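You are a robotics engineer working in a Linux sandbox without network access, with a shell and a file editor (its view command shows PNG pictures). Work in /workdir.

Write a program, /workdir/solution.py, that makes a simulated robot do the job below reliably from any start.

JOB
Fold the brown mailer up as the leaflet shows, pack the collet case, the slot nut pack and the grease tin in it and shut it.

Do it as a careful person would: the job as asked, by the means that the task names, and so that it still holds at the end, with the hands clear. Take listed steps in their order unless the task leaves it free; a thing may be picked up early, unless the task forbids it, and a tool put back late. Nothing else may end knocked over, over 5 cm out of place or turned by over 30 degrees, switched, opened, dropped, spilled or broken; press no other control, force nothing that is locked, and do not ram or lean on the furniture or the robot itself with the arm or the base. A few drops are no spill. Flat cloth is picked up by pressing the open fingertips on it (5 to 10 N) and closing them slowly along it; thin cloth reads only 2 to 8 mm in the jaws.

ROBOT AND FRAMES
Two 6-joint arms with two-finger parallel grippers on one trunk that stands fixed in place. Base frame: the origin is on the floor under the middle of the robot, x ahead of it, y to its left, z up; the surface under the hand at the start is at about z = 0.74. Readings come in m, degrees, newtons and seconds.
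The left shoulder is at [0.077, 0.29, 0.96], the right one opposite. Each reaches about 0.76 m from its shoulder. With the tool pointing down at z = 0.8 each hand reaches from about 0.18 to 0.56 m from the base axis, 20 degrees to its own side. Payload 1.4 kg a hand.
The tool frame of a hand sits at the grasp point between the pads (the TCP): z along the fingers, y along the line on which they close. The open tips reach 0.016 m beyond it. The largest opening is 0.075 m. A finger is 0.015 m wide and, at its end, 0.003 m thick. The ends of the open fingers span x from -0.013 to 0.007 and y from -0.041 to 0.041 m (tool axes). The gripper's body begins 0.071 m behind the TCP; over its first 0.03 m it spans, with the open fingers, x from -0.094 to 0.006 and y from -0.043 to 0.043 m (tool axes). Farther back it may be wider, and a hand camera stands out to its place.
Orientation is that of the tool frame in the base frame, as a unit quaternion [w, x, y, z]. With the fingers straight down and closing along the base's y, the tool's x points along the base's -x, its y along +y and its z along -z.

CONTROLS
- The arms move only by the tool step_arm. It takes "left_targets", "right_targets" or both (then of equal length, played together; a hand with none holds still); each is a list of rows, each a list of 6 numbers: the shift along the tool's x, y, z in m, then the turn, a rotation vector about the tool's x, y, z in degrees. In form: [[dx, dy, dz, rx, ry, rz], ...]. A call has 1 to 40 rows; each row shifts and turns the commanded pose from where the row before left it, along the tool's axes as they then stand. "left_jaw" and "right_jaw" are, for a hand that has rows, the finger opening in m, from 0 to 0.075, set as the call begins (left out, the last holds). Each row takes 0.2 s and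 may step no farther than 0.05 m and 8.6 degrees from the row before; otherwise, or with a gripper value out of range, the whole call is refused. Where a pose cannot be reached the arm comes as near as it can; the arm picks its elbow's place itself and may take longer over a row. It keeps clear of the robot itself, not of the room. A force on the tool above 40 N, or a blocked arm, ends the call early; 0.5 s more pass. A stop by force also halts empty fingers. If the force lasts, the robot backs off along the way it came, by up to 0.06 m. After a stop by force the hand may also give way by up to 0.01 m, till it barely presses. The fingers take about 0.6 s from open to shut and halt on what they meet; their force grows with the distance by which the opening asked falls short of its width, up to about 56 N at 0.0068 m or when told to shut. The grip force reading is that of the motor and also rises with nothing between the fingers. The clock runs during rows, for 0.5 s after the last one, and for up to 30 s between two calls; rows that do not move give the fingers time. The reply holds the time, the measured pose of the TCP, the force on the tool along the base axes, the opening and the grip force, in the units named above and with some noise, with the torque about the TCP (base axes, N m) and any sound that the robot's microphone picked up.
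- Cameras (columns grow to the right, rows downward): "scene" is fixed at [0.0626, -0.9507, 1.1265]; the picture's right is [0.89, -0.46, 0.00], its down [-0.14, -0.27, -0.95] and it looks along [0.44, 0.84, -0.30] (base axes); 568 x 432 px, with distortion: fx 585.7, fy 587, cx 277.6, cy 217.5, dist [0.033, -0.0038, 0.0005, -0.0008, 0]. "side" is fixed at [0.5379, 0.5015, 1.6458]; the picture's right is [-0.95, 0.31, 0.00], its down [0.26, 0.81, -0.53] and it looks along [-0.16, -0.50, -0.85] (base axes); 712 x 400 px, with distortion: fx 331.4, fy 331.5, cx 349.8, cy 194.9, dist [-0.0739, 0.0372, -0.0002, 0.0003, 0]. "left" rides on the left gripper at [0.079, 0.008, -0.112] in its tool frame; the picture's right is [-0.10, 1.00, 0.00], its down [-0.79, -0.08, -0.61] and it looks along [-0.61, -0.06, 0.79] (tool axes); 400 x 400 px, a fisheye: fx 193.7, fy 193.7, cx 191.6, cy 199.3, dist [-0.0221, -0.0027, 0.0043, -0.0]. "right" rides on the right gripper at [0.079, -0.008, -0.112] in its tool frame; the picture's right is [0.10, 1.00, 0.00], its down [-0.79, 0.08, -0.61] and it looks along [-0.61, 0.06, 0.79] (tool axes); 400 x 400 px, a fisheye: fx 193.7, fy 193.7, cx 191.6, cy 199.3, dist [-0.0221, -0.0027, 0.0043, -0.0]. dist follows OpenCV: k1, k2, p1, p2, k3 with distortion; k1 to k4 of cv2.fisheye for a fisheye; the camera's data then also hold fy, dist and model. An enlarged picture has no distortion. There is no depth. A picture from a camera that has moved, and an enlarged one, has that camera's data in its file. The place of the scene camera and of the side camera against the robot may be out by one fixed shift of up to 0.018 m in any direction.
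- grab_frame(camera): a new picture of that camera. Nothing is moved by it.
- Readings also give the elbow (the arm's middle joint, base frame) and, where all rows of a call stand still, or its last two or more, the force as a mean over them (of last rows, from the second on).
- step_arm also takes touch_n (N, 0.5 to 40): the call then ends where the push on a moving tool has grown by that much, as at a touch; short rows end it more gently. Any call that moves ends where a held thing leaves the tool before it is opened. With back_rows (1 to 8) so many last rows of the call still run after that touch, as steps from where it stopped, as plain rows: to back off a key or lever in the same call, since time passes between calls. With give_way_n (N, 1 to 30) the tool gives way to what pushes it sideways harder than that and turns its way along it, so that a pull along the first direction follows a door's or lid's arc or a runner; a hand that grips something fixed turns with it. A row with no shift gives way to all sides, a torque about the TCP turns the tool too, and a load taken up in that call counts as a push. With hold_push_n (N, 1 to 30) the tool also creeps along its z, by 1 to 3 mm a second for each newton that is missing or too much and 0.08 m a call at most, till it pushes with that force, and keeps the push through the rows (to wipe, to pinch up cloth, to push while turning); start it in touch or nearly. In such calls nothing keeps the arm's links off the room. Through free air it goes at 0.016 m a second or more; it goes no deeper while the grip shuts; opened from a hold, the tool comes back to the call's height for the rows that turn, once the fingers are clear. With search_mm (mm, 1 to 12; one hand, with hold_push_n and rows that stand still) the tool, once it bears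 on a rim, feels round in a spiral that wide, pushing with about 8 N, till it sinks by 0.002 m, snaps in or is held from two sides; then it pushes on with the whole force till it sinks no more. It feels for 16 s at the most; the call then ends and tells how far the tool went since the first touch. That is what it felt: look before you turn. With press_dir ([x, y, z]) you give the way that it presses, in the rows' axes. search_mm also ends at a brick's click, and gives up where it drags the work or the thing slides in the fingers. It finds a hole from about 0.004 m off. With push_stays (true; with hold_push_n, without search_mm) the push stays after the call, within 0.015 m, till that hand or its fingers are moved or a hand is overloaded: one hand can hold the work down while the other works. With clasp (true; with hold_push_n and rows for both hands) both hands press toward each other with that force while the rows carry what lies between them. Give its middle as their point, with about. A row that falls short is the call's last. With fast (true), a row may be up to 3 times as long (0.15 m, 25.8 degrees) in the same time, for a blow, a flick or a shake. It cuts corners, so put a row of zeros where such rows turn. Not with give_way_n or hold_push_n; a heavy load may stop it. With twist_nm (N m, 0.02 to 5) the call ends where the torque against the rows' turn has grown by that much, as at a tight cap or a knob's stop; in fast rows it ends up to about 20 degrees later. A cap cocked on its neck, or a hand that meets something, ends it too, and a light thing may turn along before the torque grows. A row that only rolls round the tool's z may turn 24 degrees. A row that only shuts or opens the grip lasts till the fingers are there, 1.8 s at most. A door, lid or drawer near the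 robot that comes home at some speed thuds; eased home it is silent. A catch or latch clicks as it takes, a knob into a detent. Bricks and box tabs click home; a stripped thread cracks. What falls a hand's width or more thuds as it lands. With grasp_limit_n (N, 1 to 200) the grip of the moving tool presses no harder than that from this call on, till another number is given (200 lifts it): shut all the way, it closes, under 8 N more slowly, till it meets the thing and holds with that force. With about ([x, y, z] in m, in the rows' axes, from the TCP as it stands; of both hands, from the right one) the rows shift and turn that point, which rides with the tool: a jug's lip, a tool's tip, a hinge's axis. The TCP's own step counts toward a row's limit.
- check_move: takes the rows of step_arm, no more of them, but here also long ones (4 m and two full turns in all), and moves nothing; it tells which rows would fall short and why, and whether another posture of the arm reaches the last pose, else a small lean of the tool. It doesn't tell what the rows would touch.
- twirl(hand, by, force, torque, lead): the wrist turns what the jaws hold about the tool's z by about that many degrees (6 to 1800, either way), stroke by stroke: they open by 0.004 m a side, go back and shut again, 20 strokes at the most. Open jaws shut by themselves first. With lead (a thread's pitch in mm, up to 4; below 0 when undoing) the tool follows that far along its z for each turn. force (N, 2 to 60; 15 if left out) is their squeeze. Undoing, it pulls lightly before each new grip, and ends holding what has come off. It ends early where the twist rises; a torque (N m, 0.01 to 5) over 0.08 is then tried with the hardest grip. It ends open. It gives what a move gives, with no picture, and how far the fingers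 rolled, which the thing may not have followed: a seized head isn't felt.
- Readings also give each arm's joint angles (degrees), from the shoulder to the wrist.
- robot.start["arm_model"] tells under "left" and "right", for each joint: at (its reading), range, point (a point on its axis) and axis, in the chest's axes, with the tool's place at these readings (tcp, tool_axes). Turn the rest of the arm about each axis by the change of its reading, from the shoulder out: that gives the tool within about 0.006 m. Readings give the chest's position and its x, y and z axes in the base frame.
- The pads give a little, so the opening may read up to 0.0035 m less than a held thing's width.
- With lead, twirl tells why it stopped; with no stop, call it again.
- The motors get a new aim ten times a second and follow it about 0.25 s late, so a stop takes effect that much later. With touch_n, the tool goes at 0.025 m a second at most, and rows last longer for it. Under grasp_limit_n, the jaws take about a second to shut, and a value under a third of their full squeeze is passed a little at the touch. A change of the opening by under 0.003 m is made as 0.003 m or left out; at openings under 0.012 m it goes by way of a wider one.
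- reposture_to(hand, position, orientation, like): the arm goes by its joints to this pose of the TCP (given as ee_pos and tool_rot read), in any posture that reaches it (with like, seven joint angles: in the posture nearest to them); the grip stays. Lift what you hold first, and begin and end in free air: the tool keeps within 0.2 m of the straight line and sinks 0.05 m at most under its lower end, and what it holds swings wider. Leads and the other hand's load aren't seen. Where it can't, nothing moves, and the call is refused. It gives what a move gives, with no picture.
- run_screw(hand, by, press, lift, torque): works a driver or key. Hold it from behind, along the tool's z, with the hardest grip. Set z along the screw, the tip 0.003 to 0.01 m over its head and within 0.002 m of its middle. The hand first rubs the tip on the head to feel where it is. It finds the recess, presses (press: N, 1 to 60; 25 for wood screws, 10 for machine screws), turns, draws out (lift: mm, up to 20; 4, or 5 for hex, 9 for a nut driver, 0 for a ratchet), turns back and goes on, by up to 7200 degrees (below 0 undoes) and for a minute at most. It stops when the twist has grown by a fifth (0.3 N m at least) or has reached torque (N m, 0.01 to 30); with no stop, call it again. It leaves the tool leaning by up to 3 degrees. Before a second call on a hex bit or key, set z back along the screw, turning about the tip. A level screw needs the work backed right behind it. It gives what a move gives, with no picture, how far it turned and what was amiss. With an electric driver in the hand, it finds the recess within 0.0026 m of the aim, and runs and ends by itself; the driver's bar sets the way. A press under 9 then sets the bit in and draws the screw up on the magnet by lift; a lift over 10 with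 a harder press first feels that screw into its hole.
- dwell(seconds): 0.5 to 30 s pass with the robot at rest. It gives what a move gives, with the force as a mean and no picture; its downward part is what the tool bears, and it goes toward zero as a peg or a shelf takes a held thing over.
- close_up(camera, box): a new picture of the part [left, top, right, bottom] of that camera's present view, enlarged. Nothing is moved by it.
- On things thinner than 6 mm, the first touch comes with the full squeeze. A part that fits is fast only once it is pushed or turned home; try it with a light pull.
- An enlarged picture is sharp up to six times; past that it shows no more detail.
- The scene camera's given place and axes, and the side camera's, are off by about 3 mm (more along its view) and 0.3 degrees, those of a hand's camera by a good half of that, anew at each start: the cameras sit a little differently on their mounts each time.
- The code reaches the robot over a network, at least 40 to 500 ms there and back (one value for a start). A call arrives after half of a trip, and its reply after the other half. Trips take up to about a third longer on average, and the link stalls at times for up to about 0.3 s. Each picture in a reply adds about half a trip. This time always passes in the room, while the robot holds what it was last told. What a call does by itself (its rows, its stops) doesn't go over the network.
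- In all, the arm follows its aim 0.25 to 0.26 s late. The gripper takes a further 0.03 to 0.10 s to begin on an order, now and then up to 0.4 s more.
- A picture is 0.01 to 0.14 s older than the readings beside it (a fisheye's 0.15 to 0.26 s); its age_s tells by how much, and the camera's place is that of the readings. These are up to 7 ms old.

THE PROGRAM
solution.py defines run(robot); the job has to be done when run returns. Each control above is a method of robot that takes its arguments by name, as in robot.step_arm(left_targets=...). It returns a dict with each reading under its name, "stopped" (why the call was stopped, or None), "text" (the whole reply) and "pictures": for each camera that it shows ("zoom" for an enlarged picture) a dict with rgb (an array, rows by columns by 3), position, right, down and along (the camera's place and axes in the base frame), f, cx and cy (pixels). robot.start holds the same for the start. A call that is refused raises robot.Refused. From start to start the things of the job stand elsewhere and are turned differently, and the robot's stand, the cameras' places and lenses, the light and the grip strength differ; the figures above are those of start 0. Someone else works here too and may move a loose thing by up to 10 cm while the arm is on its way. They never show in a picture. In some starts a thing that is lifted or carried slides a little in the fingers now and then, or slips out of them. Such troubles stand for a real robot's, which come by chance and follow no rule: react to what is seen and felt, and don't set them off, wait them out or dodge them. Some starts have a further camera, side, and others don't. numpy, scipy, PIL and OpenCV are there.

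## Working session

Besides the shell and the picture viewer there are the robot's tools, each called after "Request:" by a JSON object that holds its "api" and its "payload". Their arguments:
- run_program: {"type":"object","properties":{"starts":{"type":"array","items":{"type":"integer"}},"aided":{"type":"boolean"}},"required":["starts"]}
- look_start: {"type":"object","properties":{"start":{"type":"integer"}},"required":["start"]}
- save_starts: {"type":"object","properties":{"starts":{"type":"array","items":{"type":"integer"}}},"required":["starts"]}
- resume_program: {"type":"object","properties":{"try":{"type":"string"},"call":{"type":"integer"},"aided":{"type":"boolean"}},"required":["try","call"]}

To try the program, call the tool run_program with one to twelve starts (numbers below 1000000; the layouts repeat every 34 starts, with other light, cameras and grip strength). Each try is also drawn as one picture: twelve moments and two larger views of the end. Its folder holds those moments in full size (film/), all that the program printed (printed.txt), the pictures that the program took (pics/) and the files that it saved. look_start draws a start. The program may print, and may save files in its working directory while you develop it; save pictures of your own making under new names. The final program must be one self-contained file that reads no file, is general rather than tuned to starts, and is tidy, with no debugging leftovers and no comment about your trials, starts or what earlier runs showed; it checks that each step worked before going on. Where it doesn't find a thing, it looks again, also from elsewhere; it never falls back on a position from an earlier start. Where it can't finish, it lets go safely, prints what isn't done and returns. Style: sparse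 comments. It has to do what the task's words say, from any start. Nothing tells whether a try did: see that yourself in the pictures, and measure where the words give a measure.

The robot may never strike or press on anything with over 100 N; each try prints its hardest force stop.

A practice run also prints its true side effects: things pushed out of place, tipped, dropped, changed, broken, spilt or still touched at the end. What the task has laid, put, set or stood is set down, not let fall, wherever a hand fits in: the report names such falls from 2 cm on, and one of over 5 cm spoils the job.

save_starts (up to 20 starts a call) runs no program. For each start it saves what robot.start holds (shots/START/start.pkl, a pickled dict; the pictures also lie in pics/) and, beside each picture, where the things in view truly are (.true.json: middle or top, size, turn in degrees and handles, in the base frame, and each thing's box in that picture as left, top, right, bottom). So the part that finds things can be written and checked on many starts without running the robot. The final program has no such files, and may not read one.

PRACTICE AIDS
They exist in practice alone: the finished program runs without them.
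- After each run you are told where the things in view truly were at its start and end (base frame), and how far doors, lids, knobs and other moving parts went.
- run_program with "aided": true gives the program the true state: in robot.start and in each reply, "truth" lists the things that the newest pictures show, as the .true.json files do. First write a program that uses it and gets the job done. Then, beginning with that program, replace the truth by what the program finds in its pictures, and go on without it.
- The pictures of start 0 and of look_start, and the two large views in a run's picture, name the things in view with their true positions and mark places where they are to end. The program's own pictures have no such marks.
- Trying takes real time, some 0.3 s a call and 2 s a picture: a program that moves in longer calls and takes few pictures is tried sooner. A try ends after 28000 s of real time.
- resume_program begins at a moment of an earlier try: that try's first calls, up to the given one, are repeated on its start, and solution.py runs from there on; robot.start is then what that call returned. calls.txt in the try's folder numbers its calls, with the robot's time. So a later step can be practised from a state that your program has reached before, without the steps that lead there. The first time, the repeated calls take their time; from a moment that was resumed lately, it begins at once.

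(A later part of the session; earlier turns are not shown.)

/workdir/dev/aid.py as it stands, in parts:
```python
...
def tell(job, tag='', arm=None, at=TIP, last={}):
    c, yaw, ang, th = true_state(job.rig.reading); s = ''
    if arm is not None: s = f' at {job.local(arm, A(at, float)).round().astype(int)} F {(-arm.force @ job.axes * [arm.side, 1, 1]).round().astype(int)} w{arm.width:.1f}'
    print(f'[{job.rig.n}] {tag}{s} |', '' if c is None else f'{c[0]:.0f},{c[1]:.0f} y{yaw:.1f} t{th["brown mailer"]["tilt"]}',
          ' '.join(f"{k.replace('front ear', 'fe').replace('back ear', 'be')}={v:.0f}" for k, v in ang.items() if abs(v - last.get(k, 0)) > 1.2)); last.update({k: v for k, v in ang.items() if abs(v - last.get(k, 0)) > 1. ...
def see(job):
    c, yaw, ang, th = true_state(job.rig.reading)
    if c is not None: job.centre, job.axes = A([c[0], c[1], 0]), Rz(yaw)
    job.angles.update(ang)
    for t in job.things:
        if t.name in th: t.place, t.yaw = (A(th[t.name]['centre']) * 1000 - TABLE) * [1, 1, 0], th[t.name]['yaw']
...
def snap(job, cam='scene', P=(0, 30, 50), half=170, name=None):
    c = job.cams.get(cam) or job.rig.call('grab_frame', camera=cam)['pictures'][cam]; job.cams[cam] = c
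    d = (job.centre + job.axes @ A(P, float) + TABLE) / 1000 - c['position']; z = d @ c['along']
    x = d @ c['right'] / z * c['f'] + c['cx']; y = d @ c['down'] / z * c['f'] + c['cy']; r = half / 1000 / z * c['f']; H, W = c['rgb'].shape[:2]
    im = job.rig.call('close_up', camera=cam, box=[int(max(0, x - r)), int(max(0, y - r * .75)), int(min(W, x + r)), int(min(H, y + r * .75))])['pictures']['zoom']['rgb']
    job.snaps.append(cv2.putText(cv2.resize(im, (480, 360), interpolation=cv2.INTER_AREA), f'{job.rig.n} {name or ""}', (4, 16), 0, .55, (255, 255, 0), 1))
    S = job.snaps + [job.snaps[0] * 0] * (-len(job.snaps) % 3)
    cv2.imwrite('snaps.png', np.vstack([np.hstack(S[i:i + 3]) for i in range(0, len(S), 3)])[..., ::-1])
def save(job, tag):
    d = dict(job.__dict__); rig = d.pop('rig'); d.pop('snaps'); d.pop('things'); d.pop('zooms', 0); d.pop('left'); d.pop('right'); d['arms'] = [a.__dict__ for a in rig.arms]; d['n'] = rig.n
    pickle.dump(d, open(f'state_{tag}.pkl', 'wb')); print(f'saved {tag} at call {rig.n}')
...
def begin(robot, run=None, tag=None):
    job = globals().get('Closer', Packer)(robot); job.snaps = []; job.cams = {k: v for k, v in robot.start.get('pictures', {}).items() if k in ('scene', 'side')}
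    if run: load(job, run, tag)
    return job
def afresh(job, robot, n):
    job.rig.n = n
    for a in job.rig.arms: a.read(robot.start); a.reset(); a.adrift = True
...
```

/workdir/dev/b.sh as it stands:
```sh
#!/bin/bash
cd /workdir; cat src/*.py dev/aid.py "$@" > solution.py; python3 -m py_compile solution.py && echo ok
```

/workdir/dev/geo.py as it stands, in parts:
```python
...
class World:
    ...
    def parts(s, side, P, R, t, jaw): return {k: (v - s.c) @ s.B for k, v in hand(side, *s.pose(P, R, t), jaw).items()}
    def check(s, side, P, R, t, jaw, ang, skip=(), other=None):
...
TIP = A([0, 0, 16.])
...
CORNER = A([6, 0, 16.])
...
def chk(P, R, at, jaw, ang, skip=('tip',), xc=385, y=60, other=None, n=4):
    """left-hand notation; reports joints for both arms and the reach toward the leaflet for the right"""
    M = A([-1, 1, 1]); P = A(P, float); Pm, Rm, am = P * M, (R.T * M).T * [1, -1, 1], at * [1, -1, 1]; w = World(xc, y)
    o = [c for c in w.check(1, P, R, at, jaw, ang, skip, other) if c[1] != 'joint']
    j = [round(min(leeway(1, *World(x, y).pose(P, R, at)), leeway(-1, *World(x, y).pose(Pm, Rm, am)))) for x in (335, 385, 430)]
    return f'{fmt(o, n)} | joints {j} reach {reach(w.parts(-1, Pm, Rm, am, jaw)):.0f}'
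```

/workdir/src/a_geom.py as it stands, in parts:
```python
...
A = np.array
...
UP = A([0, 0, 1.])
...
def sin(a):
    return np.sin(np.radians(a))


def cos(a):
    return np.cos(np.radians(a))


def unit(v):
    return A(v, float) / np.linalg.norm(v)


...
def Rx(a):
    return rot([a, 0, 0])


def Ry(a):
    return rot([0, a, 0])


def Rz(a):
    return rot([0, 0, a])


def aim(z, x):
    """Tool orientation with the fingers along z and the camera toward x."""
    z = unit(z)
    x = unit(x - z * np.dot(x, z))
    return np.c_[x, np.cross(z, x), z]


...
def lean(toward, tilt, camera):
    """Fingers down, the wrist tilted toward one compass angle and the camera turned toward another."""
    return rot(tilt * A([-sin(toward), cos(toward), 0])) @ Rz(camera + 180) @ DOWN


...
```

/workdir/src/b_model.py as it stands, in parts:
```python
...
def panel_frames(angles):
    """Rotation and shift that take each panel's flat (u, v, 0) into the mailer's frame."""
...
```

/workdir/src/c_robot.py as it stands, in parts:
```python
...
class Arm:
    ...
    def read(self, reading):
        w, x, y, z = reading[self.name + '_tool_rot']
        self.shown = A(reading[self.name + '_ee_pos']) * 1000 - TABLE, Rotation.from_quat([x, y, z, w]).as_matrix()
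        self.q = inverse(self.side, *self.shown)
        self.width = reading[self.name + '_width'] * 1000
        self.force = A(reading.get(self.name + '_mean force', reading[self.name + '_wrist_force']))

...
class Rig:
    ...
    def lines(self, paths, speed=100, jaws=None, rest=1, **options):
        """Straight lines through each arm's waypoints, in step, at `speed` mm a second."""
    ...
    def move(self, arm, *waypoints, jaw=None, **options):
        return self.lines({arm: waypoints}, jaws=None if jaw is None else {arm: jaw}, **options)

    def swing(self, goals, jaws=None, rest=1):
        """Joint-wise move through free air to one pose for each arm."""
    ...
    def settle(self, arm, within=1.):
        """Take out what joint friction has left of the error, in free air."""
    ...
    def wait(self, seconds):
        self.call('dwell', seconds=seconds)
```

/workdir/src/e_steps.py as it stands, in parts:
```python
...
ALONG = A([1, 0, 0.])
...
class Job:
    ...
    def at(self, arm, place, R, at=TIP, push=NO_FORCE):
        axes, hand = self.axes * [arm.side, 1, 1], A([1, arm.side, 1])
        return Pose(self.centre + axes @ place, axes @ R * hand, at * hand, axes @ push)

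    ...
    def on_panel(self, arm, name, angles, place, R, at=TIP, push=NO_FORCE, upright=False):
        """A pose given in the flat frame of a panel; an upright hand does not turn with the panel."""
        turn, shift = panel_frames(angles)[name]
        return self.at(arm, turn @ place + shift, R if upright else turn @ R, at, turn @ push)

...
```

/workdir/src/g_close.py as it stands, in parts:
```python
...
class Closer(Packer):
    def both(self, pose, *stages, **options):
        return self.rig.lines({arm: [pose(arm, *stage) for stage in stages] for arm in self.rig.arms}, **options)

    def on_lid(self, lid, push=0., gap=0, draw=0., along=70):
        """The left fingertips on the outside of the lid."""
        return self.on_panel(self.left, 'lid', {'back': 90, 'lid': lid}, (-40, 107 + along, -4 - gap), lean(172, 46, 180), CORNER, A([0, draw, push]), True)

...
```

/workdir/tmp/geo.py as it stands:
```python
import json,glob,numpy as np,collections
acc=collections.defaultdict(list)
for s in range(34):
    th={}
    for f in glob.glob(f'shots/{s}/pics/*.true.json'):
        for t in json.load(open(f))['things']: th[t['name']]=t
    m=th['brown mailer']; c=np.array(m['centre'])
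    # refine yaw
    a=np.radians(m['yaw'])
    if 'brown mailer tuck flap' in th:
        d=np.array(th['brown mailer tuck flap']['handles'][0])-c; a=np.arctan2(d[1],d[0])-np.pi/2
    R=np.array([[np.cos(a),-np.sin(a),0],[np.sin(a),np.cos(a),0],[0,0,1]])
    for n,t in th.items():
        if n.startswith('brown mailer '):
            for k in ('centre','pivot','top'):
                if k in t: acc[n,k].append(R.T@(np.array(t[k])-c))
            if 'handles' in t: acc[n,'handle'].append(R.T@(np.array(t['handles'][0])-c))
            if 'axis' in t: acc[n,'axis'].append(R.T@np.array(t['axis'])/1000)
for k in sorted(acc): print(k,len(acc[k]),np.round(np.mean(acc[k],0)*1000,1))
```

View /workdir/runs/067_start9/snaps.png

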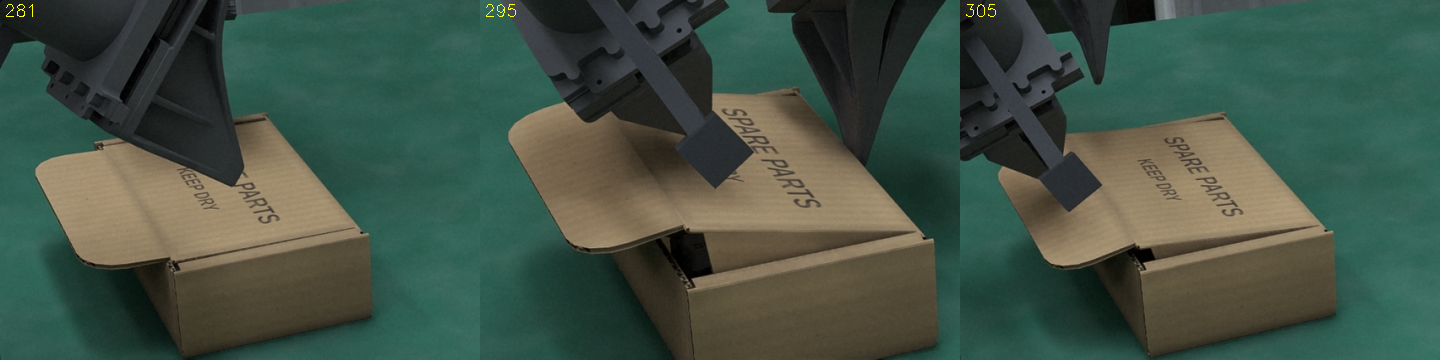

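```bash
cd /workdir && cat > tmp/c4.py <<'E'
exec(open('/workdir/dev/geo.py').read())
box={'front':89,'back':89,**{k+e:v for e in 'LR' for k,v in (('front ear',90),('back ear',90),('outer',90),('top',88),('inner',92),('wing',89))}}
for a,e,roll in ((10,15,0),(15,20,0),(20,20,0),(20,15,0),(25,20,0),(15,25,0),(20,20,15),(20,20,-15),(30,20,0)):
    z=A([cos(e)*cos(a),cos(e)*sin(a),-sin(e)]); R=aim(z,A([0,-1,0]))@Rz(roll)
    print(a,e,roll,chk((-76,-37,58),R,TIP,0,{**box,'lid':48,'tuck':0},skip=('tip',('f','topL'),('f','innerL'),('f','outerL'),('f','back earL'),('f','front earL')),n=4), R[:,1].round(2))
print()
for lid,t in ((50,0),(55,0),(55,30),(55,60),(55,90),(55,115),(66,110)):
    ang={**box,'lid':lid,'tuck':t}; T,s=panel_frames(ang)['tuck']
    for R in (Rx(20)@lean(180,30,180),):
        print(lid,t,(T@(0,245,-4.5)+s).round(),chk(T@(20,245,-4.5)+s,R,CORNER,0,ang,n=4))
E
python3 tmp/c4.py; cat runs/067_start9/printed.txt | head -16 | cut -c1-170
```

```text
10 15 0 fm-wingL 3, fp-wingL 6, fp-front 7, fm-front 10 | joints [7, 14, 15] reach 5 [-0.3  0.  -1. ]
15 20 0 fm-wingL 3, fp-wingL 6, fp-front 6, fm-front 9 | joints [13, 22, 22] reach -8 [-0.3  0.  -0.9]
20 20 0 fm-wingL 4, fp-front 5, fp-wingL 7, fm-front 9 | joints [6, 19, 25] reach -19 [-0.4  0.  -0.9]
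20 15 0 fp-front 4, fm-wingL 5, fp-wingL 8, fm-front 8 | joints [-8, 6, 17] reach -12 [-0.3  0.  -1. ]
25 20 0 fp-front 4, fm-wingL 4, fp-wingL 8, fm-front 8 | joints [0, 13, 23] reach -23 [-0.4  0.  -0.9]
15 25 0 fm-wingL 2, fp-wingL 5, fp-front 7, fm-front 10 | joints [23, 26, 26] reach -14 [-0.4  0.  -0.9]
20 20 15 fm-wingL 1, fp-wingL 4, fp-front 7, fm-front 8 | joints [8, 21, 25] reach -30 [-0.4  0.2 -0.9]
20 20 -15 fp-front 5, fm-wingL 6, fp-wingL 10, fm-front 10 | joints [3, 16, 24] reach -9 [-0.3 -0.2 -0.9]
30 20 0 fp-front 3, fm-wingL 5, fm-front 8, fp-wingL 8 | joints [-6, 7, 17] reach -35 [-0.4  0.  -0.9]

50 0 [  0. -46. 148.] fm-tuck 3, fp-tuck 7, fp-lid 39, fm-lid 40 | joints [42, 50, 58] reach -491
55 0 [  0. -54. 139.] fm-tuck 3, fp-tuck 8, fp-lid 38, fm-lid 40 | joints [40, 47, 55] reach -493
55 30 [  0. -62. 124.] fm-tuck 8, fp-tuck 10, fp-lid 34, fm-lid 37 | joints [36, 43, 51] reach -492
55 60 [  0. -62. 107.] fp-tuck 11, fm-tuck 11, fp-lid 29, fm-lid 34 | joints [34, 41, 49] reach -484
55 90 [  0. -53.  92.] fp-tuck 7, fm-tuck 10, fp-lid 21, fm-lid 29 | joints [34, 41, 49] reach -501
55 115 [  0. -40.  84.] fp-tuck 3, fm-tuck 7, fp-lid 8, fm-lid 20 | joints [34, 43, 51] reach -488
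66 110 [  0. -47.  66.] fp-tuck 2, fp-lid 5, fm-tuck 6, fm-front 16 | joints [32, 40, 48] reach -483
[266] pinched at [-109   51  126] F [-1 -1  0] w2.0 | 395,29 y-87.2 t0 back=89 outerL=90 topL=84 innerL=96 outerR=90 topR=80 innerR=100
[266] pinched at [-107   54  128] F [ 0 -1  0] w2.0 | 395,29 y-87.2 t0 
[267] over at [-81  21 124] F [1 1 0] w2.0 | 396,28 y-87.2 t0 lid=5 wingL=91 wingR=90
[268] tipped at [-81 -13  92] F [ 0  0 -1] w2.0 | 398,28 y-87.9 t0 front=89 back=91 lid=38
[272] right off at [-82 -14  92] F [-2  0 -4] w2.0 | 398,28 y-87.9 t1 wingL=86 wingR=88
[275] right on at [-42   7 108] F [ 0 -3 -1] w0.0 | 395,28 y-86.0 t0 
[277] left off at [-42   6 108] F [ 1 -3 -1] w0.0 | 395,28 y-86.0 t0 wingR=86
[278] (55, 5, 0, -1, 70) at [-43  -3  95] F [ 0 -3 -1] w0.0 | 395,28 y-86.0 t0 lid=52 wingL=88 wingR=88
[279] (70, 5.5, 0, -1, 70) at [-45  -9  76] F [ 0 -3 -4] w0.0 | 395,28 y-86.0 t0 lid=69
[280] (88, 6, 0, 0, 70) at [-45 -13  56] F [ 3 -2 -7] w0.0 | 395,28 y-86.0 t0 lid=88 wingL=89 wingR=89
saved w at call 281
[284] bent at [-11 -90  41] F [ 1  3 -6] w0.0 | 395,28 y-85.7 t0 tuck=24
[286] prop at [-13  54  41] F [ 2 -3  0] w0.0 | 395,28 y-85.7 t0 front=91
[287] (87, 50, 6.3, 1.5) [  2. -79.  37.] at [-10 -82  33] F [ 3  8 -4] w0.0 | 395,28 y-85.7 t0 lid=86 tuck=42
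[288] (83, 70, 6.2, 2.3) [  2. -70.  37.] at [-10 -78  33] F [ 2  8 -3] w0.0 | 396,28 y-85.7 t0 tuck=47
[289] (78, 82, 5.8, 2.4) [  2. -65.  44.] at [ -7 -70  42] F [ 2  7 -1] w0.0 | 397,28 y-86.3 t0 tuck=42
```

```bash
cd /workdir && python3 - <<'E'
s=open('src/g_close.py').read()
head=s[:s.index('    def on_lid')]
new='''    def on_lid(self, arm, lid, push=0., gap=0, draw=0., along=70, u=-40):
        """Fingertips on the outside of the lid."""
        return self.on_panel(arm, 'lid', {'back': 90, 'lid': lid}, (u, 107 + along, -4 - gap), lean(172, 46, 180), CORNER, A([0, draw, push]), True)

    def shim(self, arm, out=0, height=0, push=0):
        """Shut fingers laid across the top of a side wall, under the wing."""
        return self.at(arm, (-85 - out, -40, 59.5 + height), aim(Rz(15) @ Ry(22) @ ALONG, A([0, -1, 0])), TIP - UP * 9, -push * UP)

    def tuck_wings(self):
        """Each hand pinches a wing, turns it in and tips the lid, which comes to rest on the right fingers."""
        rig, (L, R), back, start = self.rig, self.rig.arms, self.angles['back'], self.angles.get('lid', 0)

        def pose(arm, lid, wing, draw=0, out=0, aside=0, skew=54):
            way = A([cos(skew), -sin(skew), 0])
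            pose = self.on_panel(arm, 'wingL', {'back': back, 'lid': lid, 'wingL': wing}, (-108, 180, -aside) - unit((1, -1, 0)) * out, aim(way, A([0, -1, 0])))
            pose.push += self.axes @ Rx(lid) @ A([0, -.9, -.6]) * draw
            return pose

        def let_go(arm):
            rig.move(arm, pose(arm, 40, 87), jaw=18, rest=3)
            rig.move(arm, pose(arm, 39, 87, 0, 30, 0, 58), pose(arm, 25, 80, 0, 45, 50, 62), speed=60)

        rig.swing({arm: pose(arm, start, 0, 0, 60) for arm in rig.arms}, {arm: 36 for arm in rig.arms})
        self.both(pose, (start, 0), speed=60)
        for arm in rig.arms:
            rig.settle(arm)
        self.both(pose, (start, 0), jaws={arm: 0 for arm in rig.arms}, rest=4)
        tell(self, 'pinched', L); tell(self, 'pinched', R)
        self.both(pose, (start, 30), (3, 60), (6, 91, .6), speed=60)
        tell(self, 'over', L)
        self.both(pose, (14, 91, 1), (41, 91, 1), speed=40)
        tell(self, 'tipped', L)
        rig.wait(4)
        rig.lines({R: [pose(R, 41, 90, 2)], L: [pose(L, 40, 88)]}, speed=40)
        let_go(L)
        rig.swing({L: self.at(L, (-170, 45, 150), lean(172, 40, 180), CORNER)}, {L: 0})
        rig.move(L, self.on_lid(L, 39, 0, 18), self.on_lid(L, 39), speed=60, rest=0)
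        rig.lines({R: [pose(R, 41, 88)], L: [self.on_lid(L, 41, 3.5, 0, -1)]}, speed=25)
        let_go(R)
        tell(self, 'off', L, CORNER)
        rig.swing({R: self.shim(R, 70, 40)}, {R: 0})
        rig.move(R, self.shim(R, 30, 4), speed=60)
        rig.settle(R)
        rig.move(R, self.shim(R, 0, 3), self.shim(R), self.shim(R, 0, 0, 6), speed=30)
        tell(self, 'shim', R, TIP - UP * 9)
        rig.move(L, self.on_lid(L, 52, 6, 0, -1), speed=30)
        tell(self, 'down', L, CORNER)
        rig.wait(5)

    def tuck_flap(self):
        """Bend the flap against the shim, then hold it bent while the other hand presses the lid down."""
        rig, (L, R) = self.rig, self.rig.arms

        def finger(lid, tuck, push=0., lift=0., gap=0):
            return self.on_panel(L, 'tuck', {'back': 90, 'lid': lid, 'tuck': tuck}, (0, 246, -4.5 - gap),
                                 Rx(20) @ lean(180, 30, 180), CORNER, A([0, -lift, push]), True)

        def through(*steps):
            for step in steps:
                rig.move(L, finger(*step), speed=35)
                tell(self, f'{step} {np.round((finger(*step).place - self.centre) @ self.axes)}', L, CORNER)

        rig.move(L, self.on_lid(L, 50), self.on_lid(L, 46, 0, 20), finger(44, 0, gap=20), speed=60, rest=0)
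        tell(self, 'lifted', L, CORNER)
        through((46, 0), (51, 0, 2), (51, 12, 5.5), (51, 40, 5.8), (51, 70, 6), (51, 95, 6), (51, 114, 6))
        snap(self, 'scene', (0, -20, 60), 120)
        rig.wait(6)
        through((51, 90, 2.5))
        rig.move(R, self.shim(R), self.shim(R, 5, 3), self.shim(R, 50, 10), speed=40)
        tell(self, 'unshim', L, CORNER)
        rig.swing({R: self.at(R, (-150, 0, 130), lean(172, 46, 180), CORNER)})
        rig.move(R, self.on_lid(R, 50, 0, 15, u=-62), self.on_lid(R, 50, u=-62), speed=60)
        for lid, tuck, press in ((52, 110, 2), (60, 110, 4), (68, 108, 5), (72, 105, 5)):
            rig.lines({L: [finger(lid, tuck, 5)], R: [self.on_lid(R, lid, press, 0, -1, u=-62)]}, speed=30)
            tell(self, f'{lid} {tuck}', L, CORNER)
        snap(self, 'scene', (0, -20, 60), 120)
        rig.move(L, finger(72, 103), finger(66, 100, gap=25), finger(60, 90, gap=60), speed=40)
        tell(self, 'off', R, CORNER)
        for step in ((80, 6), (90, 9), (90, 15)):
            rig.move(R, self.on_lid(R, *step, u=-62), speed=30)
            tell(self, f'{step}', R, CORNER)
        rig.wait(8)
        rig.move(R, self.on_lid(R, 90, u=-62), self.on_lid(R, 90, 0, 50, u=-62), speed=30)
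        tell(self, 'off')
'''
open('src/g_close.py','w').write(head+new)
E
cat > dev/x2.py <<'E'
def run(robot):
    job = begin(robot, '061_start9', 'e'); rig = job.rig; L, R = rig.arms
    afresh(job, robot, 255); see(job); job.angles.update(back=89, lid=1)
    job.tuck_wings(); see(job)
    snap(job, 'scene', (0, 0, 60), 140); save(job, 'w')
    job.tuck_flap(); rig.wait(10); tell(job); snap(job, 'scene', (0, 0, 60), 140)
E
dev/b.sh dev/x2.py
```

```text
ok
```

Request:
{"api": "resume_program", "payload": {"try": "062_start9", "call": 255, "aided": true}}

```text
start 9: the program ran to its end; ended at 736 s after 58 calls; force stops 0; side effects: none; picture: runs/068_start9/film.png
truly, at the start (base frame, m): brown mailer middle [0.358, 0.008, 0.741], turned -91.0 degrees; collet case middle [0.331, -0.247, 0.75], turned 106.0 degrees; brown mailer inside top [0.362, 0.008, 0.743], turned -91.0 degrees; slot nut pack middle [0.457, -0.354, 0.751], turned -76.0 degrees; grease tin middle [0.347, 0.286, 0.749], turned -118.0 degrees; brown mailer right inner wall middle [0.354, -0.171, 0.741], turned to 0.0 degrees (shut 90.0, open 0.0); brown mailer right wall top middle [0.354, -0.142, 0.741], turned to 0.0 degrees (shut 90.0, open 0.0); brown mailer left front ear middle [0.281, 0.123, 0.741], turned to -0.0 degrees (shut 90.0, open 0.0); brown mailer left outer wall middle [0.361, 0.128, 0.741], turned to -0.0 degrees (shut 90.0, open 0.0); brown mailer left wall top middle [0.361, 0.158, 0.741], turned to 0.0 degrees (shut 90.0, open 0.0); brown mailer right outer wall middle [0.355, -0.112, 0.741], turned to -0.0 degrees (shut 90.0, open 0.0); brown mailer left inner wall middle [0.362, 0.187, 0.741], turned to 0.0 degrees (shut 90.0,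 open 0.0); brown mailer front wall middle [0.278, 0.01, 0.741], turned to 0.0 degrees (shut 90.0, open 0.0); brown mailer right front ear middle [0.276, -0.104, 0.741], turned to -0.0 degrees (shut 90.0, open 0.0); brown mailer right back ear middle [0.434, -0.107, 0.741], turned to 0.0 degrees (shut 90.0, open 0.0); brown mailer left back ear middle [0.44, 0.12, 0.741], turned to 0.0 degrees (shut 90.0, open 0.0)
truly, at the end (base frame, m): brown mailer middle [0.408, 0.028, 0.741], turned -82.0 degrees; collet case middle [0.409, -0.023, 0.753], turned -170.0 degrees; brown mailer inside top [0.412, 0.028, 0.743], turned -82.0 degrees; slot nut pack middle [0.402, 0.026, 0.754], turned 9.0 degrees; grease tin middle [0.388, 0.077, 0.752], turned -125.0 degrees; brown mailer tuck flap middle [0.337, 0.018, 0.822], turned to -0.3 degrees (shut 90.0, open 0.0); brown mailer right wall top middle [0.421, -0.062, 0.795], turned to 79.8 degrees (shut 90.0, open 0.0); brown mailer right lid wing middle [0.416, -0.055, 0.787], turned to 88.3 degrees (shut 90.0, open 0.0); brown mailer lid middle [0.409, 0.028, 0.806], turned to 76.2 degrees (shut 90.0, open 0.0); brown mailer right inner wall middle [0.42, -0.058, 0.77], turned to 99.3 degrees (shut 90.0, open 0.0); brown mailer right outer wall middle [0.421, -0.065, 0.768], turned to 89.6 degrees (shut 90.0, open 0.0); brown mailer front wall middle [0.354, 0.02, 0.768], turned to 89.6 degrees (shut 90.0, open 0.0); brown mailer back wall middle [0.461, 0.035, 0.768], turned to 91.4 degrees (shut 90.0, open 0.0); brown mailer left lid wing middle [0.393, 0.109, 0.787], turned to 88.3 degrees (shut 90.0, open 0.0); brown mailer left wall top middle [0.395, 0.117, 0.795], turned to 83.7 degrees (shut 90.0, open 0.0); brown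 mailer left outer wall middle [0.395, 0.12, 0.768], turned to 89.5 degrees (shut 90.0, open 0.0)
truly, parts that move: brown mailer right inner wall turns from 90 (shut) to 0 (open) degrees: 0 at the start, 0 to 99.5 on the way, 99.3 at the end; brown mailer right wall top turns from 90 (shut) to 0 (open) degrees: 0 at the start, 0 to 79.9 on the way, 79.8 at the end; brown mailer left front ear turns from 90 (shut) to 0 (open) degrees: -0 at the start, -0 to -0 on the way, -0 at the end; brown mailer left outer wall turns from 90 (shut) to 0 (open) degrees: -0 at the start, -0 to 89.5 on the way, 89.5 at the end; brown mailer left wall top turns from 90 (shut) to 0 (open) degrees: 0 at the start, 0 to 83.7 on the way, 83.7 at the end; brown mailer right outer wall turns from 90 (shut) to 0 (open) degrees: -0 at the start, -0 to 89.7 on the way, 89.6 at the end; brown mailer left inner wall turns from 90 (shut) to 0 (open) degrees: 0 at the start, 0 to 95.6 on the way, 95.5 at the end; brown mailer front wall turns from 90 (shut) to 0 (open) degrees: 0 at the start, 0 to 89.6 on the way, 89.6 at the end
[266] pinched at [-107   54  128] F [ 0 -1  0] w2.0 | 395,29 y-87.2 t0 back=89 outerL=90 topL=84 innerL=96 outerR=90 topR=80 innerR=100
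[266] pinched at [-109   51  126] F [-1 -1  0] w2.0 | 395,29 y-87.2 t0 
[267] over at [-81  22 125] F [ 0  1 -1] w2.0 | 397,28 y-87.5 t0 lid=5 wingL=91 wingR=90
[268] tipped at [-81 -13  94] F [ 0  0 -1] w2.0 | 399,28 y-87.9 t0 front=89 back=91 lid=38
[277] off at [-42   8 108] F [ 0 -4 -1] w0.0 | 396,28 y-86.0 t0 wingL=86 wingR=86
[283] shim at [-86 -40  59] F [ 2  1 -8] w0.0 | 395,28 y-86.0 t0 
[284] down at [-43  -4  97] F [-1 -4 -4] w0.0 | 395,28 y-85.7 t0 lid=50 wingL=88 wingR=88
saved w at call 286
[287] lifted at [ -1 -20 176] F [-1 -2 -2] w0.0 | 394,29 y-85.1 t0 lid=30 tuck=2 wingL=82 wingR=83
[288] (46, 0) [ -0. -43. 154.] at [  2 -34 164] F [ 0 -2 -1] w0.0 | 394,29 y-85.1 t0 lid=36 wingL=85 wingR=86
[289] (51, 0, 2) [  0. -51. 146.] at [ -1 -51 148] F [-1 -1 -1] w0.0 | 394,29 y-85.1 t0 lid=46 wingL=87 wingR=87
[290] (51, 12, 5.5) [ -0. -56. 140.] at [ -5 -64 135] F [-1 -2 -4] w0.0 | 394,29 y-85.4 t1 lid=51 tuck=9
[291] (51, 40, 5.8) [  0. -62. 124.] at [ -2 -55 128] F [ 1 -1 -7] w0.0 | 394,29 y-85.4 t1 tuck=12
[292] (51, 70, 6) [ -0. -59. 107.] at [  3 -36 122] F [ 1  0 -6] w0.0 | 394,29 y-85.1 t0 tuck=3
[293] (51, 95, 6) [ -0. -50.  95.] at [  3 -29 117] F [ 3  6 -9] w0.0 | 394,29 y-85.1 t0 back=90 lid=52 tuck=2
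[294] (51, 114, 6) [ -0. -41.  88.] at [  3 -25 114] F [  6  10 -11] w0.0 | 395,29 y-85.5 t0 back=85 lid=59
[297] (51, 90, 2.5) [ -0. -52.  97.] at [  4 -29 116] F [-1 -3 -2] w0.0 | 396,28 y-86.0 t0 back=87 lid=57
[298] unshim at [  5 -32 114] F [-1 -2 -1] w0.0 | 396,28 y-85.5 t0 back=90 lid=55
[301] 52 110 at [  8 -23 106] F [ 1  4 -2] w0.0 | 408,28 y-82.0 t0 lid=60
[302] 60 110 at [  5 -25  89] F [ 0  0 -2] w0.0 | 408,28 y-81.7 t0 lid=70
[303] 68 108 at [  5 -21  79] F [0 0 0] w0.0 | 408,28 y-81.7 t0 back=92 lid=74
[304] 72 105 at [  6 -22  72] F [0 0 0] w0.0 | 408,28 y-82.0 t0 lid=80
[306] off at [-71 -17  67] F [ 0 -1 -2] w0.0 | 408,27 y-82.0 t0 wingL=88 feR=90
[307] (80, 6) at [-71 -18  59] F [ 0 -2 -3] w0.0 | 408,27 y-82.0 t0 lid=86
[308] (90, 9) at [-72 -18  54] F [  2   0 -13] w0.0 | 408,27 y-82.0 t0 lid=88 tuck=0 wingR=89
[309] (90, 15) at [-72 -18  53] F [  1   0 -16] w0.0 | 408,27 y-82.0 t0 
[311] off | 408,28 y-82.0 t0 lid=76
[312]  | 408,28 y-82.0 t0
```

```bash
cd /workdir && cat > tmp/c4.py <<'E'
exec(open('/workdir/dev/geo.py').read())
box={'front':89,'back':89,**{k+e:v for e in 'LR' for k,v in (('front ear',90),('back ear',90),('outer',90),('top',88),('inner',92),('wing',89))}}
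w=World(385,60); M=A([-1,1,1])
def mir(P,R,at,jaw): return w.parts(-1,A(P)*M,(R.T*M).T*[1,-1,1],at*[1,-1,1],jaw)
T,s=panel_frames({**box,'lid':41})['wingL']
pin=mir(T@(-108,180,0)+s,T@aim(A([cos(54),-sin(54),0]),A([0,-1,0])),TIP,0)
shim=mir((-85,-40,59.5),aim(Rz(15)@Ry(22)@A([1.,0,0]),A([0,-1,0])),TIP-UP*9,0)
for u,tilt,t in ((-40,30,-30),(-50,30,-30),(-50,40,-30),(-40,40,-30),(-30,40,-35)):
    ang={**box,'lid':41}; T,s=panel_frames(ang)['tuck']
    print(u,tilt,t,chk(T@(u,245,-1.5)+s,Rx(t)@lean(180,tilt,180),CORNER,0,ang,other=pin))
for lid,t,h in ((51,0,-30),(51,30,-9),(51,60,21),(51,90,42),(51,115,42),(51,115,50),(66,110,42),(72,105,42)):
    ang={**box,'lid':lid,'tuck':t}; T,s=panel_frames(ang)['tuck']
    print(lid,t,(T@(0,245,-1.5)+s).round(),chk(T@(-30,245,-1.5)+s,Rx(h)@lean(180,25,180),CORNER,0,ang,n=6,other=shim,xc=365))
for lid in (50,66,72):
    ang={**box,'lid':lid,'tuck':108}; T,s=panel_frames(ang)['lid']
    pr=mir(T@(-50,177,-4)+s,lean(172,46,180),CORNER,0); T,s=panel_frames(ang)['tuck']
    print([c for c in w.check(1,T@(-30,245,-1.5)+s,Rx(42)@lean(180,25,180),CORNER,0,ang,('tip',),pr) if 'other' in c[1]][:2])
E
python3 tmp/c4.py
```

```text
-40 30 -30 fm-tuck 6, fp-tuck 8, fp-lid 32, fm-lid 36 | joints [12, 4, -32] reach -136
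-50 30 -30 fm-tuck 6, fp-tuck 8, fp-lid 32, fm-lid 36 | joints [12, 3, -29] reach -134
-50 40 -30 fm-tuck 5, fp-tuck 7, fp-lid 31, fm-lid 35 | joints [17, 9, 0] reach -129
-40 40 -30 fm-tuck 5, fp-tuck 7, fp-lid 31, fm-lid 35 | joints [18, 10, 1] reach -130
-30 40 -35 fm-tuck 5, fp-tuck 7, fp-lid 30, fm-lid 35 | joints [14, 5, -7] reach -126
51 0 [  0. -50. 144.] fm-tuck 8, fp-tuck 9, fp-lid 30, fm-lid 35, fp-wingL 58, fm-wingL 62 | joints [16, 6, -31] reach -347
51 30 [  0. -58. 129.] fm-tuck 9, fp-tuck 9, fp-lid 29, fm-lid 33, fp-wingL 57, fm-wingL 61 | joints [42, 37, 31] reach -417
51 60 [  0. -57. 112.] fm-tuck 9, fp-tuck 9, fp-lid 29, fm-lid 33, fp-wingL 57, fm-wingL 59 | joints [31, 38, 46] reach -461
51 90 [  0. -48.  97.] fp-tuck 8, fm-tuck 9, fp-lid 27, fm-lid 32, fm-front 45, body-plate 46 | joints [15, 21, 27] reach -468
51 115 [  0. -35.  90.] fp-tuck 5, fm-tuck 7, fp-lid 20, fm-lid 27, fm-front 39, fp-front 43 | joints [15, 22, 29] reach -456
51 115 [  0. -35.  90.] fp-tuck 6, fm-tuck 8, fp-lid 23, body-plate 29, fm-lid 29, fm-front 37 | joints [11, 16, 23] reach -456
66 110 [  0. -44.  66.] fp-tuck 3, fm-tuck 6, fm-front 13, fp-lid 15, fp-front 17, fm-lid 24 | joints [13, 19, 26] reach -447
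72 105 [  0. -48.  56.] fp-tuck 3, fm-front 4, fm-tuck 6, fp-front 6, fp-lid 14, body-plate 21 | joints [12, 18, 25] reach -467
[(np.float64(59.31170489572617), 'body-other'), (np.float64(69.63117775909836), 'fp-other')]
[(np.float64(58.989640219066715), 'body-other'), (np.float64(70.38673925896572), 'fp-other')]
[(np.float64(58.385868371173956), 'body-other'), (np.float64(70.09496503572126), 'fp-other')]
```

```bash
cd /workdir && python3 - <<'E'
s=open('src/g_close.py').read()
s=s.replace('''    def shim(self''','''    def on_flap(self, lid, tuck, push=0., gap=0, draw=0.):
        """The left fingertips on the outside of the tuck flap, as square to it as the wrist allows."""
        R = Rx(np.clip(lid + tuck - 90, -22, 42)) @ lean(180, np.interp(tuck, (0, 50), (36, 24)), 180)
        return self.on_panel(self.left, 'tuck', {'back': 90, 'lid': lid, 'tuck': tuck}, (-35, 246, -2.5 - gap + .5 * push), R, CORNER, A([0, draw, push]), True)

    def shim(self''')
s=s.replace('''        rig.swing({L: self.at(L, (-170, 45, 150), lean(172, 40, 180), CORNER)}, {L: 0})
        rig.move(L, self.on_lid(L, 39, 0, 18), self.on_lid(L, 39), speed=60, rest=0)
        rig.lines({R: [pose(R, 41, 88)], L: [self.on_lid(L, 41, 3.5, 0, -1)]}, speed=25)
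''','''        rig.swing({L: self.at(L, (-150, -10, 190), lean(172, 40, 180), CORNER)}, {L: 0})
        rig.move(L, self.on_flap(38, 0, 0, 22), self.on_flap(38, 0), speed=60, rest=0)
        rig.lines({R: [pose(R, 41, 88)], L: [self.on_flap(41, 2, 1.8)]}, speed=25)
''')
s=s.replace('''        rig.move(L, self.on_lid(L, 52, 6, 0, -1), speed=30)
        tell(self, 'down', L, CORNER)
        rig.wait(5)
''','')
a=s.index('        def finger(lid'); b=s.index("        rig.move(R, self.shim(R), self.shim(R, 5, 3)")
s=s[:a]+'''        def through(*steps):
            for step in steps:
                rig.move(L, self.on_flap(*step), speed=35)
                tell(self, f'{step} {np.round((self.on_flap(*step).place - self.centre) @ self.axes)}', L, CORNER)

        through((51, 2, 3), (51, 12, 6.2, 0, .8), (51, 25, 6.5, 0, .8), (51, 40, 6.5, 0, .5), (51, 70, 6.5), (51, 95, 6.5), (51, 114, 6.5))
        snap(self, 'scene', (0, -20, 60), 120)
        rig.wait(6)
        through((51, 90, 2.5))
'''+s[b:]
s=s.replace('finger(lid, tuck, 5)','self.on_flap(lid, tuck, 5.5)').replace('finger(72, 103), finger(66, 100, gap=25), finger(60, 90, gap=60)','self.on_flap(72, 103), self.on_flap(66, 100, 0, 25), self.on_flap(60, 90, 0, 60)')
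open('src/g_close.py','w').write(s)
E
dev/b.sh dev/x2.py
```

```text
ok
```

Request:
{"api": "resume_program", "payload": {"try": "062_start9", "call": 255, "aided": true}}

```text
start 9: the program ran to its end; ended at 725 s after 54 calls; force stops 0; side effects: mailer right dust is still touched; picture: runs/069_start9/film.png
truly, at the start (base frame, m): brown mailer middle [0.358, 0.008, 0.741], turned -91.0 degrees; collet case middle [0.331, -0.247, 0.75], turned 106.0 degrees; brown mailer inside top [0.362, 0.008, 0.743], turned -91.0 degrees; slot nut pack middle [0.457, -0.354, 0.751], turned -76.0 degrees; grease tin middle [0.347, 0.286, 0.749], turned -118.0 degrees; brown mailer right inner wall middle [0.354, -0.171, 0.741], turned to 0.0 degrees (shut 90.0, open 0.0); brown mailer right wall top middle [0.354, -0.142, 0.741], turned to 0.0 degrees (shut 90.0, open 0.0); brown mailer left front ear middle [0.281, 0.123, 0.741], turned to -0.0 degrees (shut 90.0, open 0.0); brown mailer left outer wall middle [0.361, 0.128, 0.741], turned to -0.0 degrees (shut 90.0, open 0.0); brown mailer left wall top middle [0.361, 0.158, 0.741], turned to 0.0 degrees (shut 90.0, open 0.0); brown mailer right outer wall middle [0.355, -0.112, 0.741], turned to -0.0 degrees (shut 90.0, open 0.0); brown mailer left inner wall middle [0.362, 0.187, 0.741], turned to 0.0 degrees (shut 90.0, open 0.0); brown mailer front wall middle [0.278, 0.01, 0.741], turned to 0.0 degrees (shut 90.0, open 0.0); brown mailer right front ear middle [0.276, -0.104, 0.741], turned to -0.0 degrees (shut 90.0, open 0.0); brown mailer right back ear middle [0.434, -0.107, 0.741], turned to 0.0 degrees (shut 90.0, open 0.0); brown mailer left back ear middle [0.44, 0.12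, 0.741], turned to 0.0 degrees (shut 90.0, open 0.0)
truly, at the end (base frame, m): brown mailer middle [0.394, 0.065, 0.746], turned -91.0 degrees; collet case middle [0.386, 0.016, 0.76], turned 180.0 degrees; brown mailer inside top [0.398, 0.065, 0.748], turned -91.0 degrees; slot nut pack middle [0.388, 0.064, 0.759], turned 0.0 degrees; grease tin middle [0.384, 0.116, 0.755], turned -135.0 degrees; brown mailer right lid wing middle [0.412, -0.02, 0.848], turned to 66.1 degrees (shut 90.0, open 0.0); brown mailer right wall top middle [0.392, -0.022, 0.804], turned to 80.3 degrees (shut 90.0, open 0.0); brown mailer right outer wall middle [0.392, -0.027, 0.777], turned to 89.5 degrees (shut 90.0, open 0.0); brown mailer right inner wall middle [0.392, -0.02, 0.779], turned to 98.8 degrees (shut 90.0, open 0.0); brown mailer front wall middle [0.339, 0.067, 0.772], turned to 89.6 degrees (shut 90.0, open 0.0); brown mailer tuck flap middle [0.39, 0.073, 0.898], turned to 68.9 degrees (shut 90.0, open 0.0); brown mailer lid middle [0.431, 0.07, 0.849], turned to 19.8 degrees (shut 90.0, open 0.0); brown mailer back wall middle [0.448, 0.066, 0.773], turned to 89.6 degrees (shut 90.0, open 0.0); brown mailer left front ear middle [0.364, 0.157, 0.767], turned to 89.5 degrees (shut 90.0, open 0.0); brown mailer left wall top middle [0.395, 0.158, 0.795], turned to 83.6 degrees (shut 90.0, open 0.0); brown mailer left lid wing middle [0.417, 0.163, 0.84], turned to 52.5 degrees (shut 90.0, open 0.0)
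truly, parts that move: brown mailer right inner wall turns from 90 (shut) to 0 (open) degrees: 0 at the start, 0 to 99.5 on the way, 98.8 at the end; brown mailer right wall top turns from 90 (shut) to 0 (open) degrees: 0 at the start, 0 to 80.3 on the way, 80.3 at the end; brown mailer left front ear turns from 90 (shut) to 0 (open) degrees: -0 at the start, -0 to 89.5 on the way, 89.5 at the end; brown mailer left outer wall turns from 90 (shut) to 0 (open) degrees: -0 at the start, -0 to 89.5 on the way, 89.5 at the end; brown mailer left wall top turns from 90 (shut) to 0 (open) degrees: 0 at the start, 0 to 83.6 on the way, 83.6 at the end; brown mailer right outer wall turns from 90 (shut) to 0 (open) degrees: -0 at the start, -0 to 89.7 on the way, 89.5 at the end; brown mailer left inner wall turns from 90 (shut) to 0 (open) degrees: 0 at the start, 0 to 95.6 on the way, 95.5 at the end; brown mailer front wall turns from 90 (shut) to 0 (open) degrees: 0 at the start, 0 to 89.6 on the way, 89.6 at the end
[266] pinched at [-108   55  128] F [ 1  1 -1] w2.0 | 397,28 y-86.0 t0 back=89 outerL=90 topL=84 innerL=96 outerR=90 topR=80 innerR=100
[266] pinched at [-107   56  128] F [ 0  1 -1] w2.0 | 397,28 y-86.0 t0 
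[267] over at [-80  23 125] F [1 0 1] w2.0 | 399,28 y-87.9 t0 back=91 lid=4 wingL=91 wingR=89
[268] tipped at [-81 -13  93] F [ 1  0 -1] w1.9 | 399,28 y-87.6 t0 front=89 lid=39
[277] off at [-37 -40 161] F [ 0 -2  0] w0.0 | 397,29 y-86.0 t0 tuck=3 wingL=86 wingR=86
[282] shim at [-85 -40  59] F [ 2  2 -8] w0.0 | 397,29 y-86.3 t0 
saved w at call 283
[284] (51, 2, 3) [-35. -54. 142.] at [-37 -59 141] F [ 1 -3 -1] w0.0 | 397,29 y-86.0 t0 lid=50 wingL=88 wingR=88
[285] (51, 12, 6.2, 0, 0.8) [-35. -58. 135.] at [-38 -67 135] F [-1 -2 -3] w0.0 | 397,29 y-86.5 t1 tuck=11
[286] (51, 25, 6.5, 0, 0.8) [-35. -61. 128.] at [-38 -69 129] F [ 1 -3 -5] w0.0 | 397,29 y-86.3 t1 tuck=19
[287] (51, 40, 6.5, 0, 0.5) [-35. -62. 119.] at [-38 -70 118] F [ 0 -1 -7] w0.0 | 397,29 y-86.0 t1 tuck=36
[288] (51, 70, 6.5) [-35. -56. 102.] at [-40 -61  97] F [ 0  2 -4] w0.0 | 397,29 y-85.7 t0 tuck=73
[289] (51, 95, 6.5) [-35. -46.  92.] at [-40 -46  88] F [-1  5 -3] w0.0 | 397,29 y-85.7 t0 tuck=102
[290] (51, 114, 6.5) [-35. -35.  87.] at [-38 -24  96] F [ 2  2 -2] w0.0 | 403,27 y-89.1 t0 back=90 lid=39 tuck=117 wingL=86 wingR=86
[293] (51, 90, 2.5) [-35. -50.  95.] at [-40 -46  96] F [-1  0  0] w0.0 | 403,27 y-89.1 t0 lid=26 tuck=69 wingL=77 wingR=78
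[294] unshim at [-40 -47  96] F [-1  0  1] w0.0 | 403,27 y-89.1 t0 
[297] 52 110 at [-40 -27  95] F [ 1  1 -1] w0.0 | 396,57 y-88.8 t0 
[298] 60 110 at [-38 -26  87] F [ 0  0 -1] w0.0 | 396,57 y-88.8 t0 
[299] 68 108 at [-36 -26  76] F [ 0  0 -2] w0.0 | 396,57 y-88.8 t0 
[300] 72 105 at [-36 -28  70] F [ 0 -1 -1] w0.0 | 396,57 y-88.8 t0 
[302] off at [-75 -24  62] F [ 0  1 -1] w0.0 | 396,57 y-88.8 t0 
[303] (80, 6) at [-78 -31  49] F [ 1  0 -1] w0.0 | 396,57 y-88.8 t0 
[304] (90, 9) at [-75 -28  45] F [  4   3 -10] w0.0 | 396,57 y-88.5 t0 
[305] (90, 15) at [-84 -29  36] F [  4   3 -10] w0.0 | 396,57 y-88.5 t0 lid=28 wingL=78
[307] off | 393,64 y-90.6 t3 lid=20 wingL=52 wingR=66
[308]  | 394,65 y-91.2 t3
```

```bash
cd /workdir && python3 - <<'E'
s=open('src/g_close.py').read()
s=s.replace('''(51, 70, 6.5), (51, 95, 6.5), (51, 114, 6.5))
        snap(self, 'scene', (0, -20, 60), 120)
        rig.wait(6)
        through((51, 90, 2.5))
''','''(51, 70, 6.2), (51, 82, 5.7, 0, .6))
''')
s=s.replace("((52, 110, 2), (60, 110, 4), (68, 108, 5), (72, 105, 5))","((52, 86, 1.5), (53, 100, 3.5), (55, 111, 4.5), (62, 111, 5), (68, 108, 5), (72, 105, 5))")
open('src/g_close.py','w').write(s)
E
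dev/b.sh dev/x2.py
```

```text
ok
```

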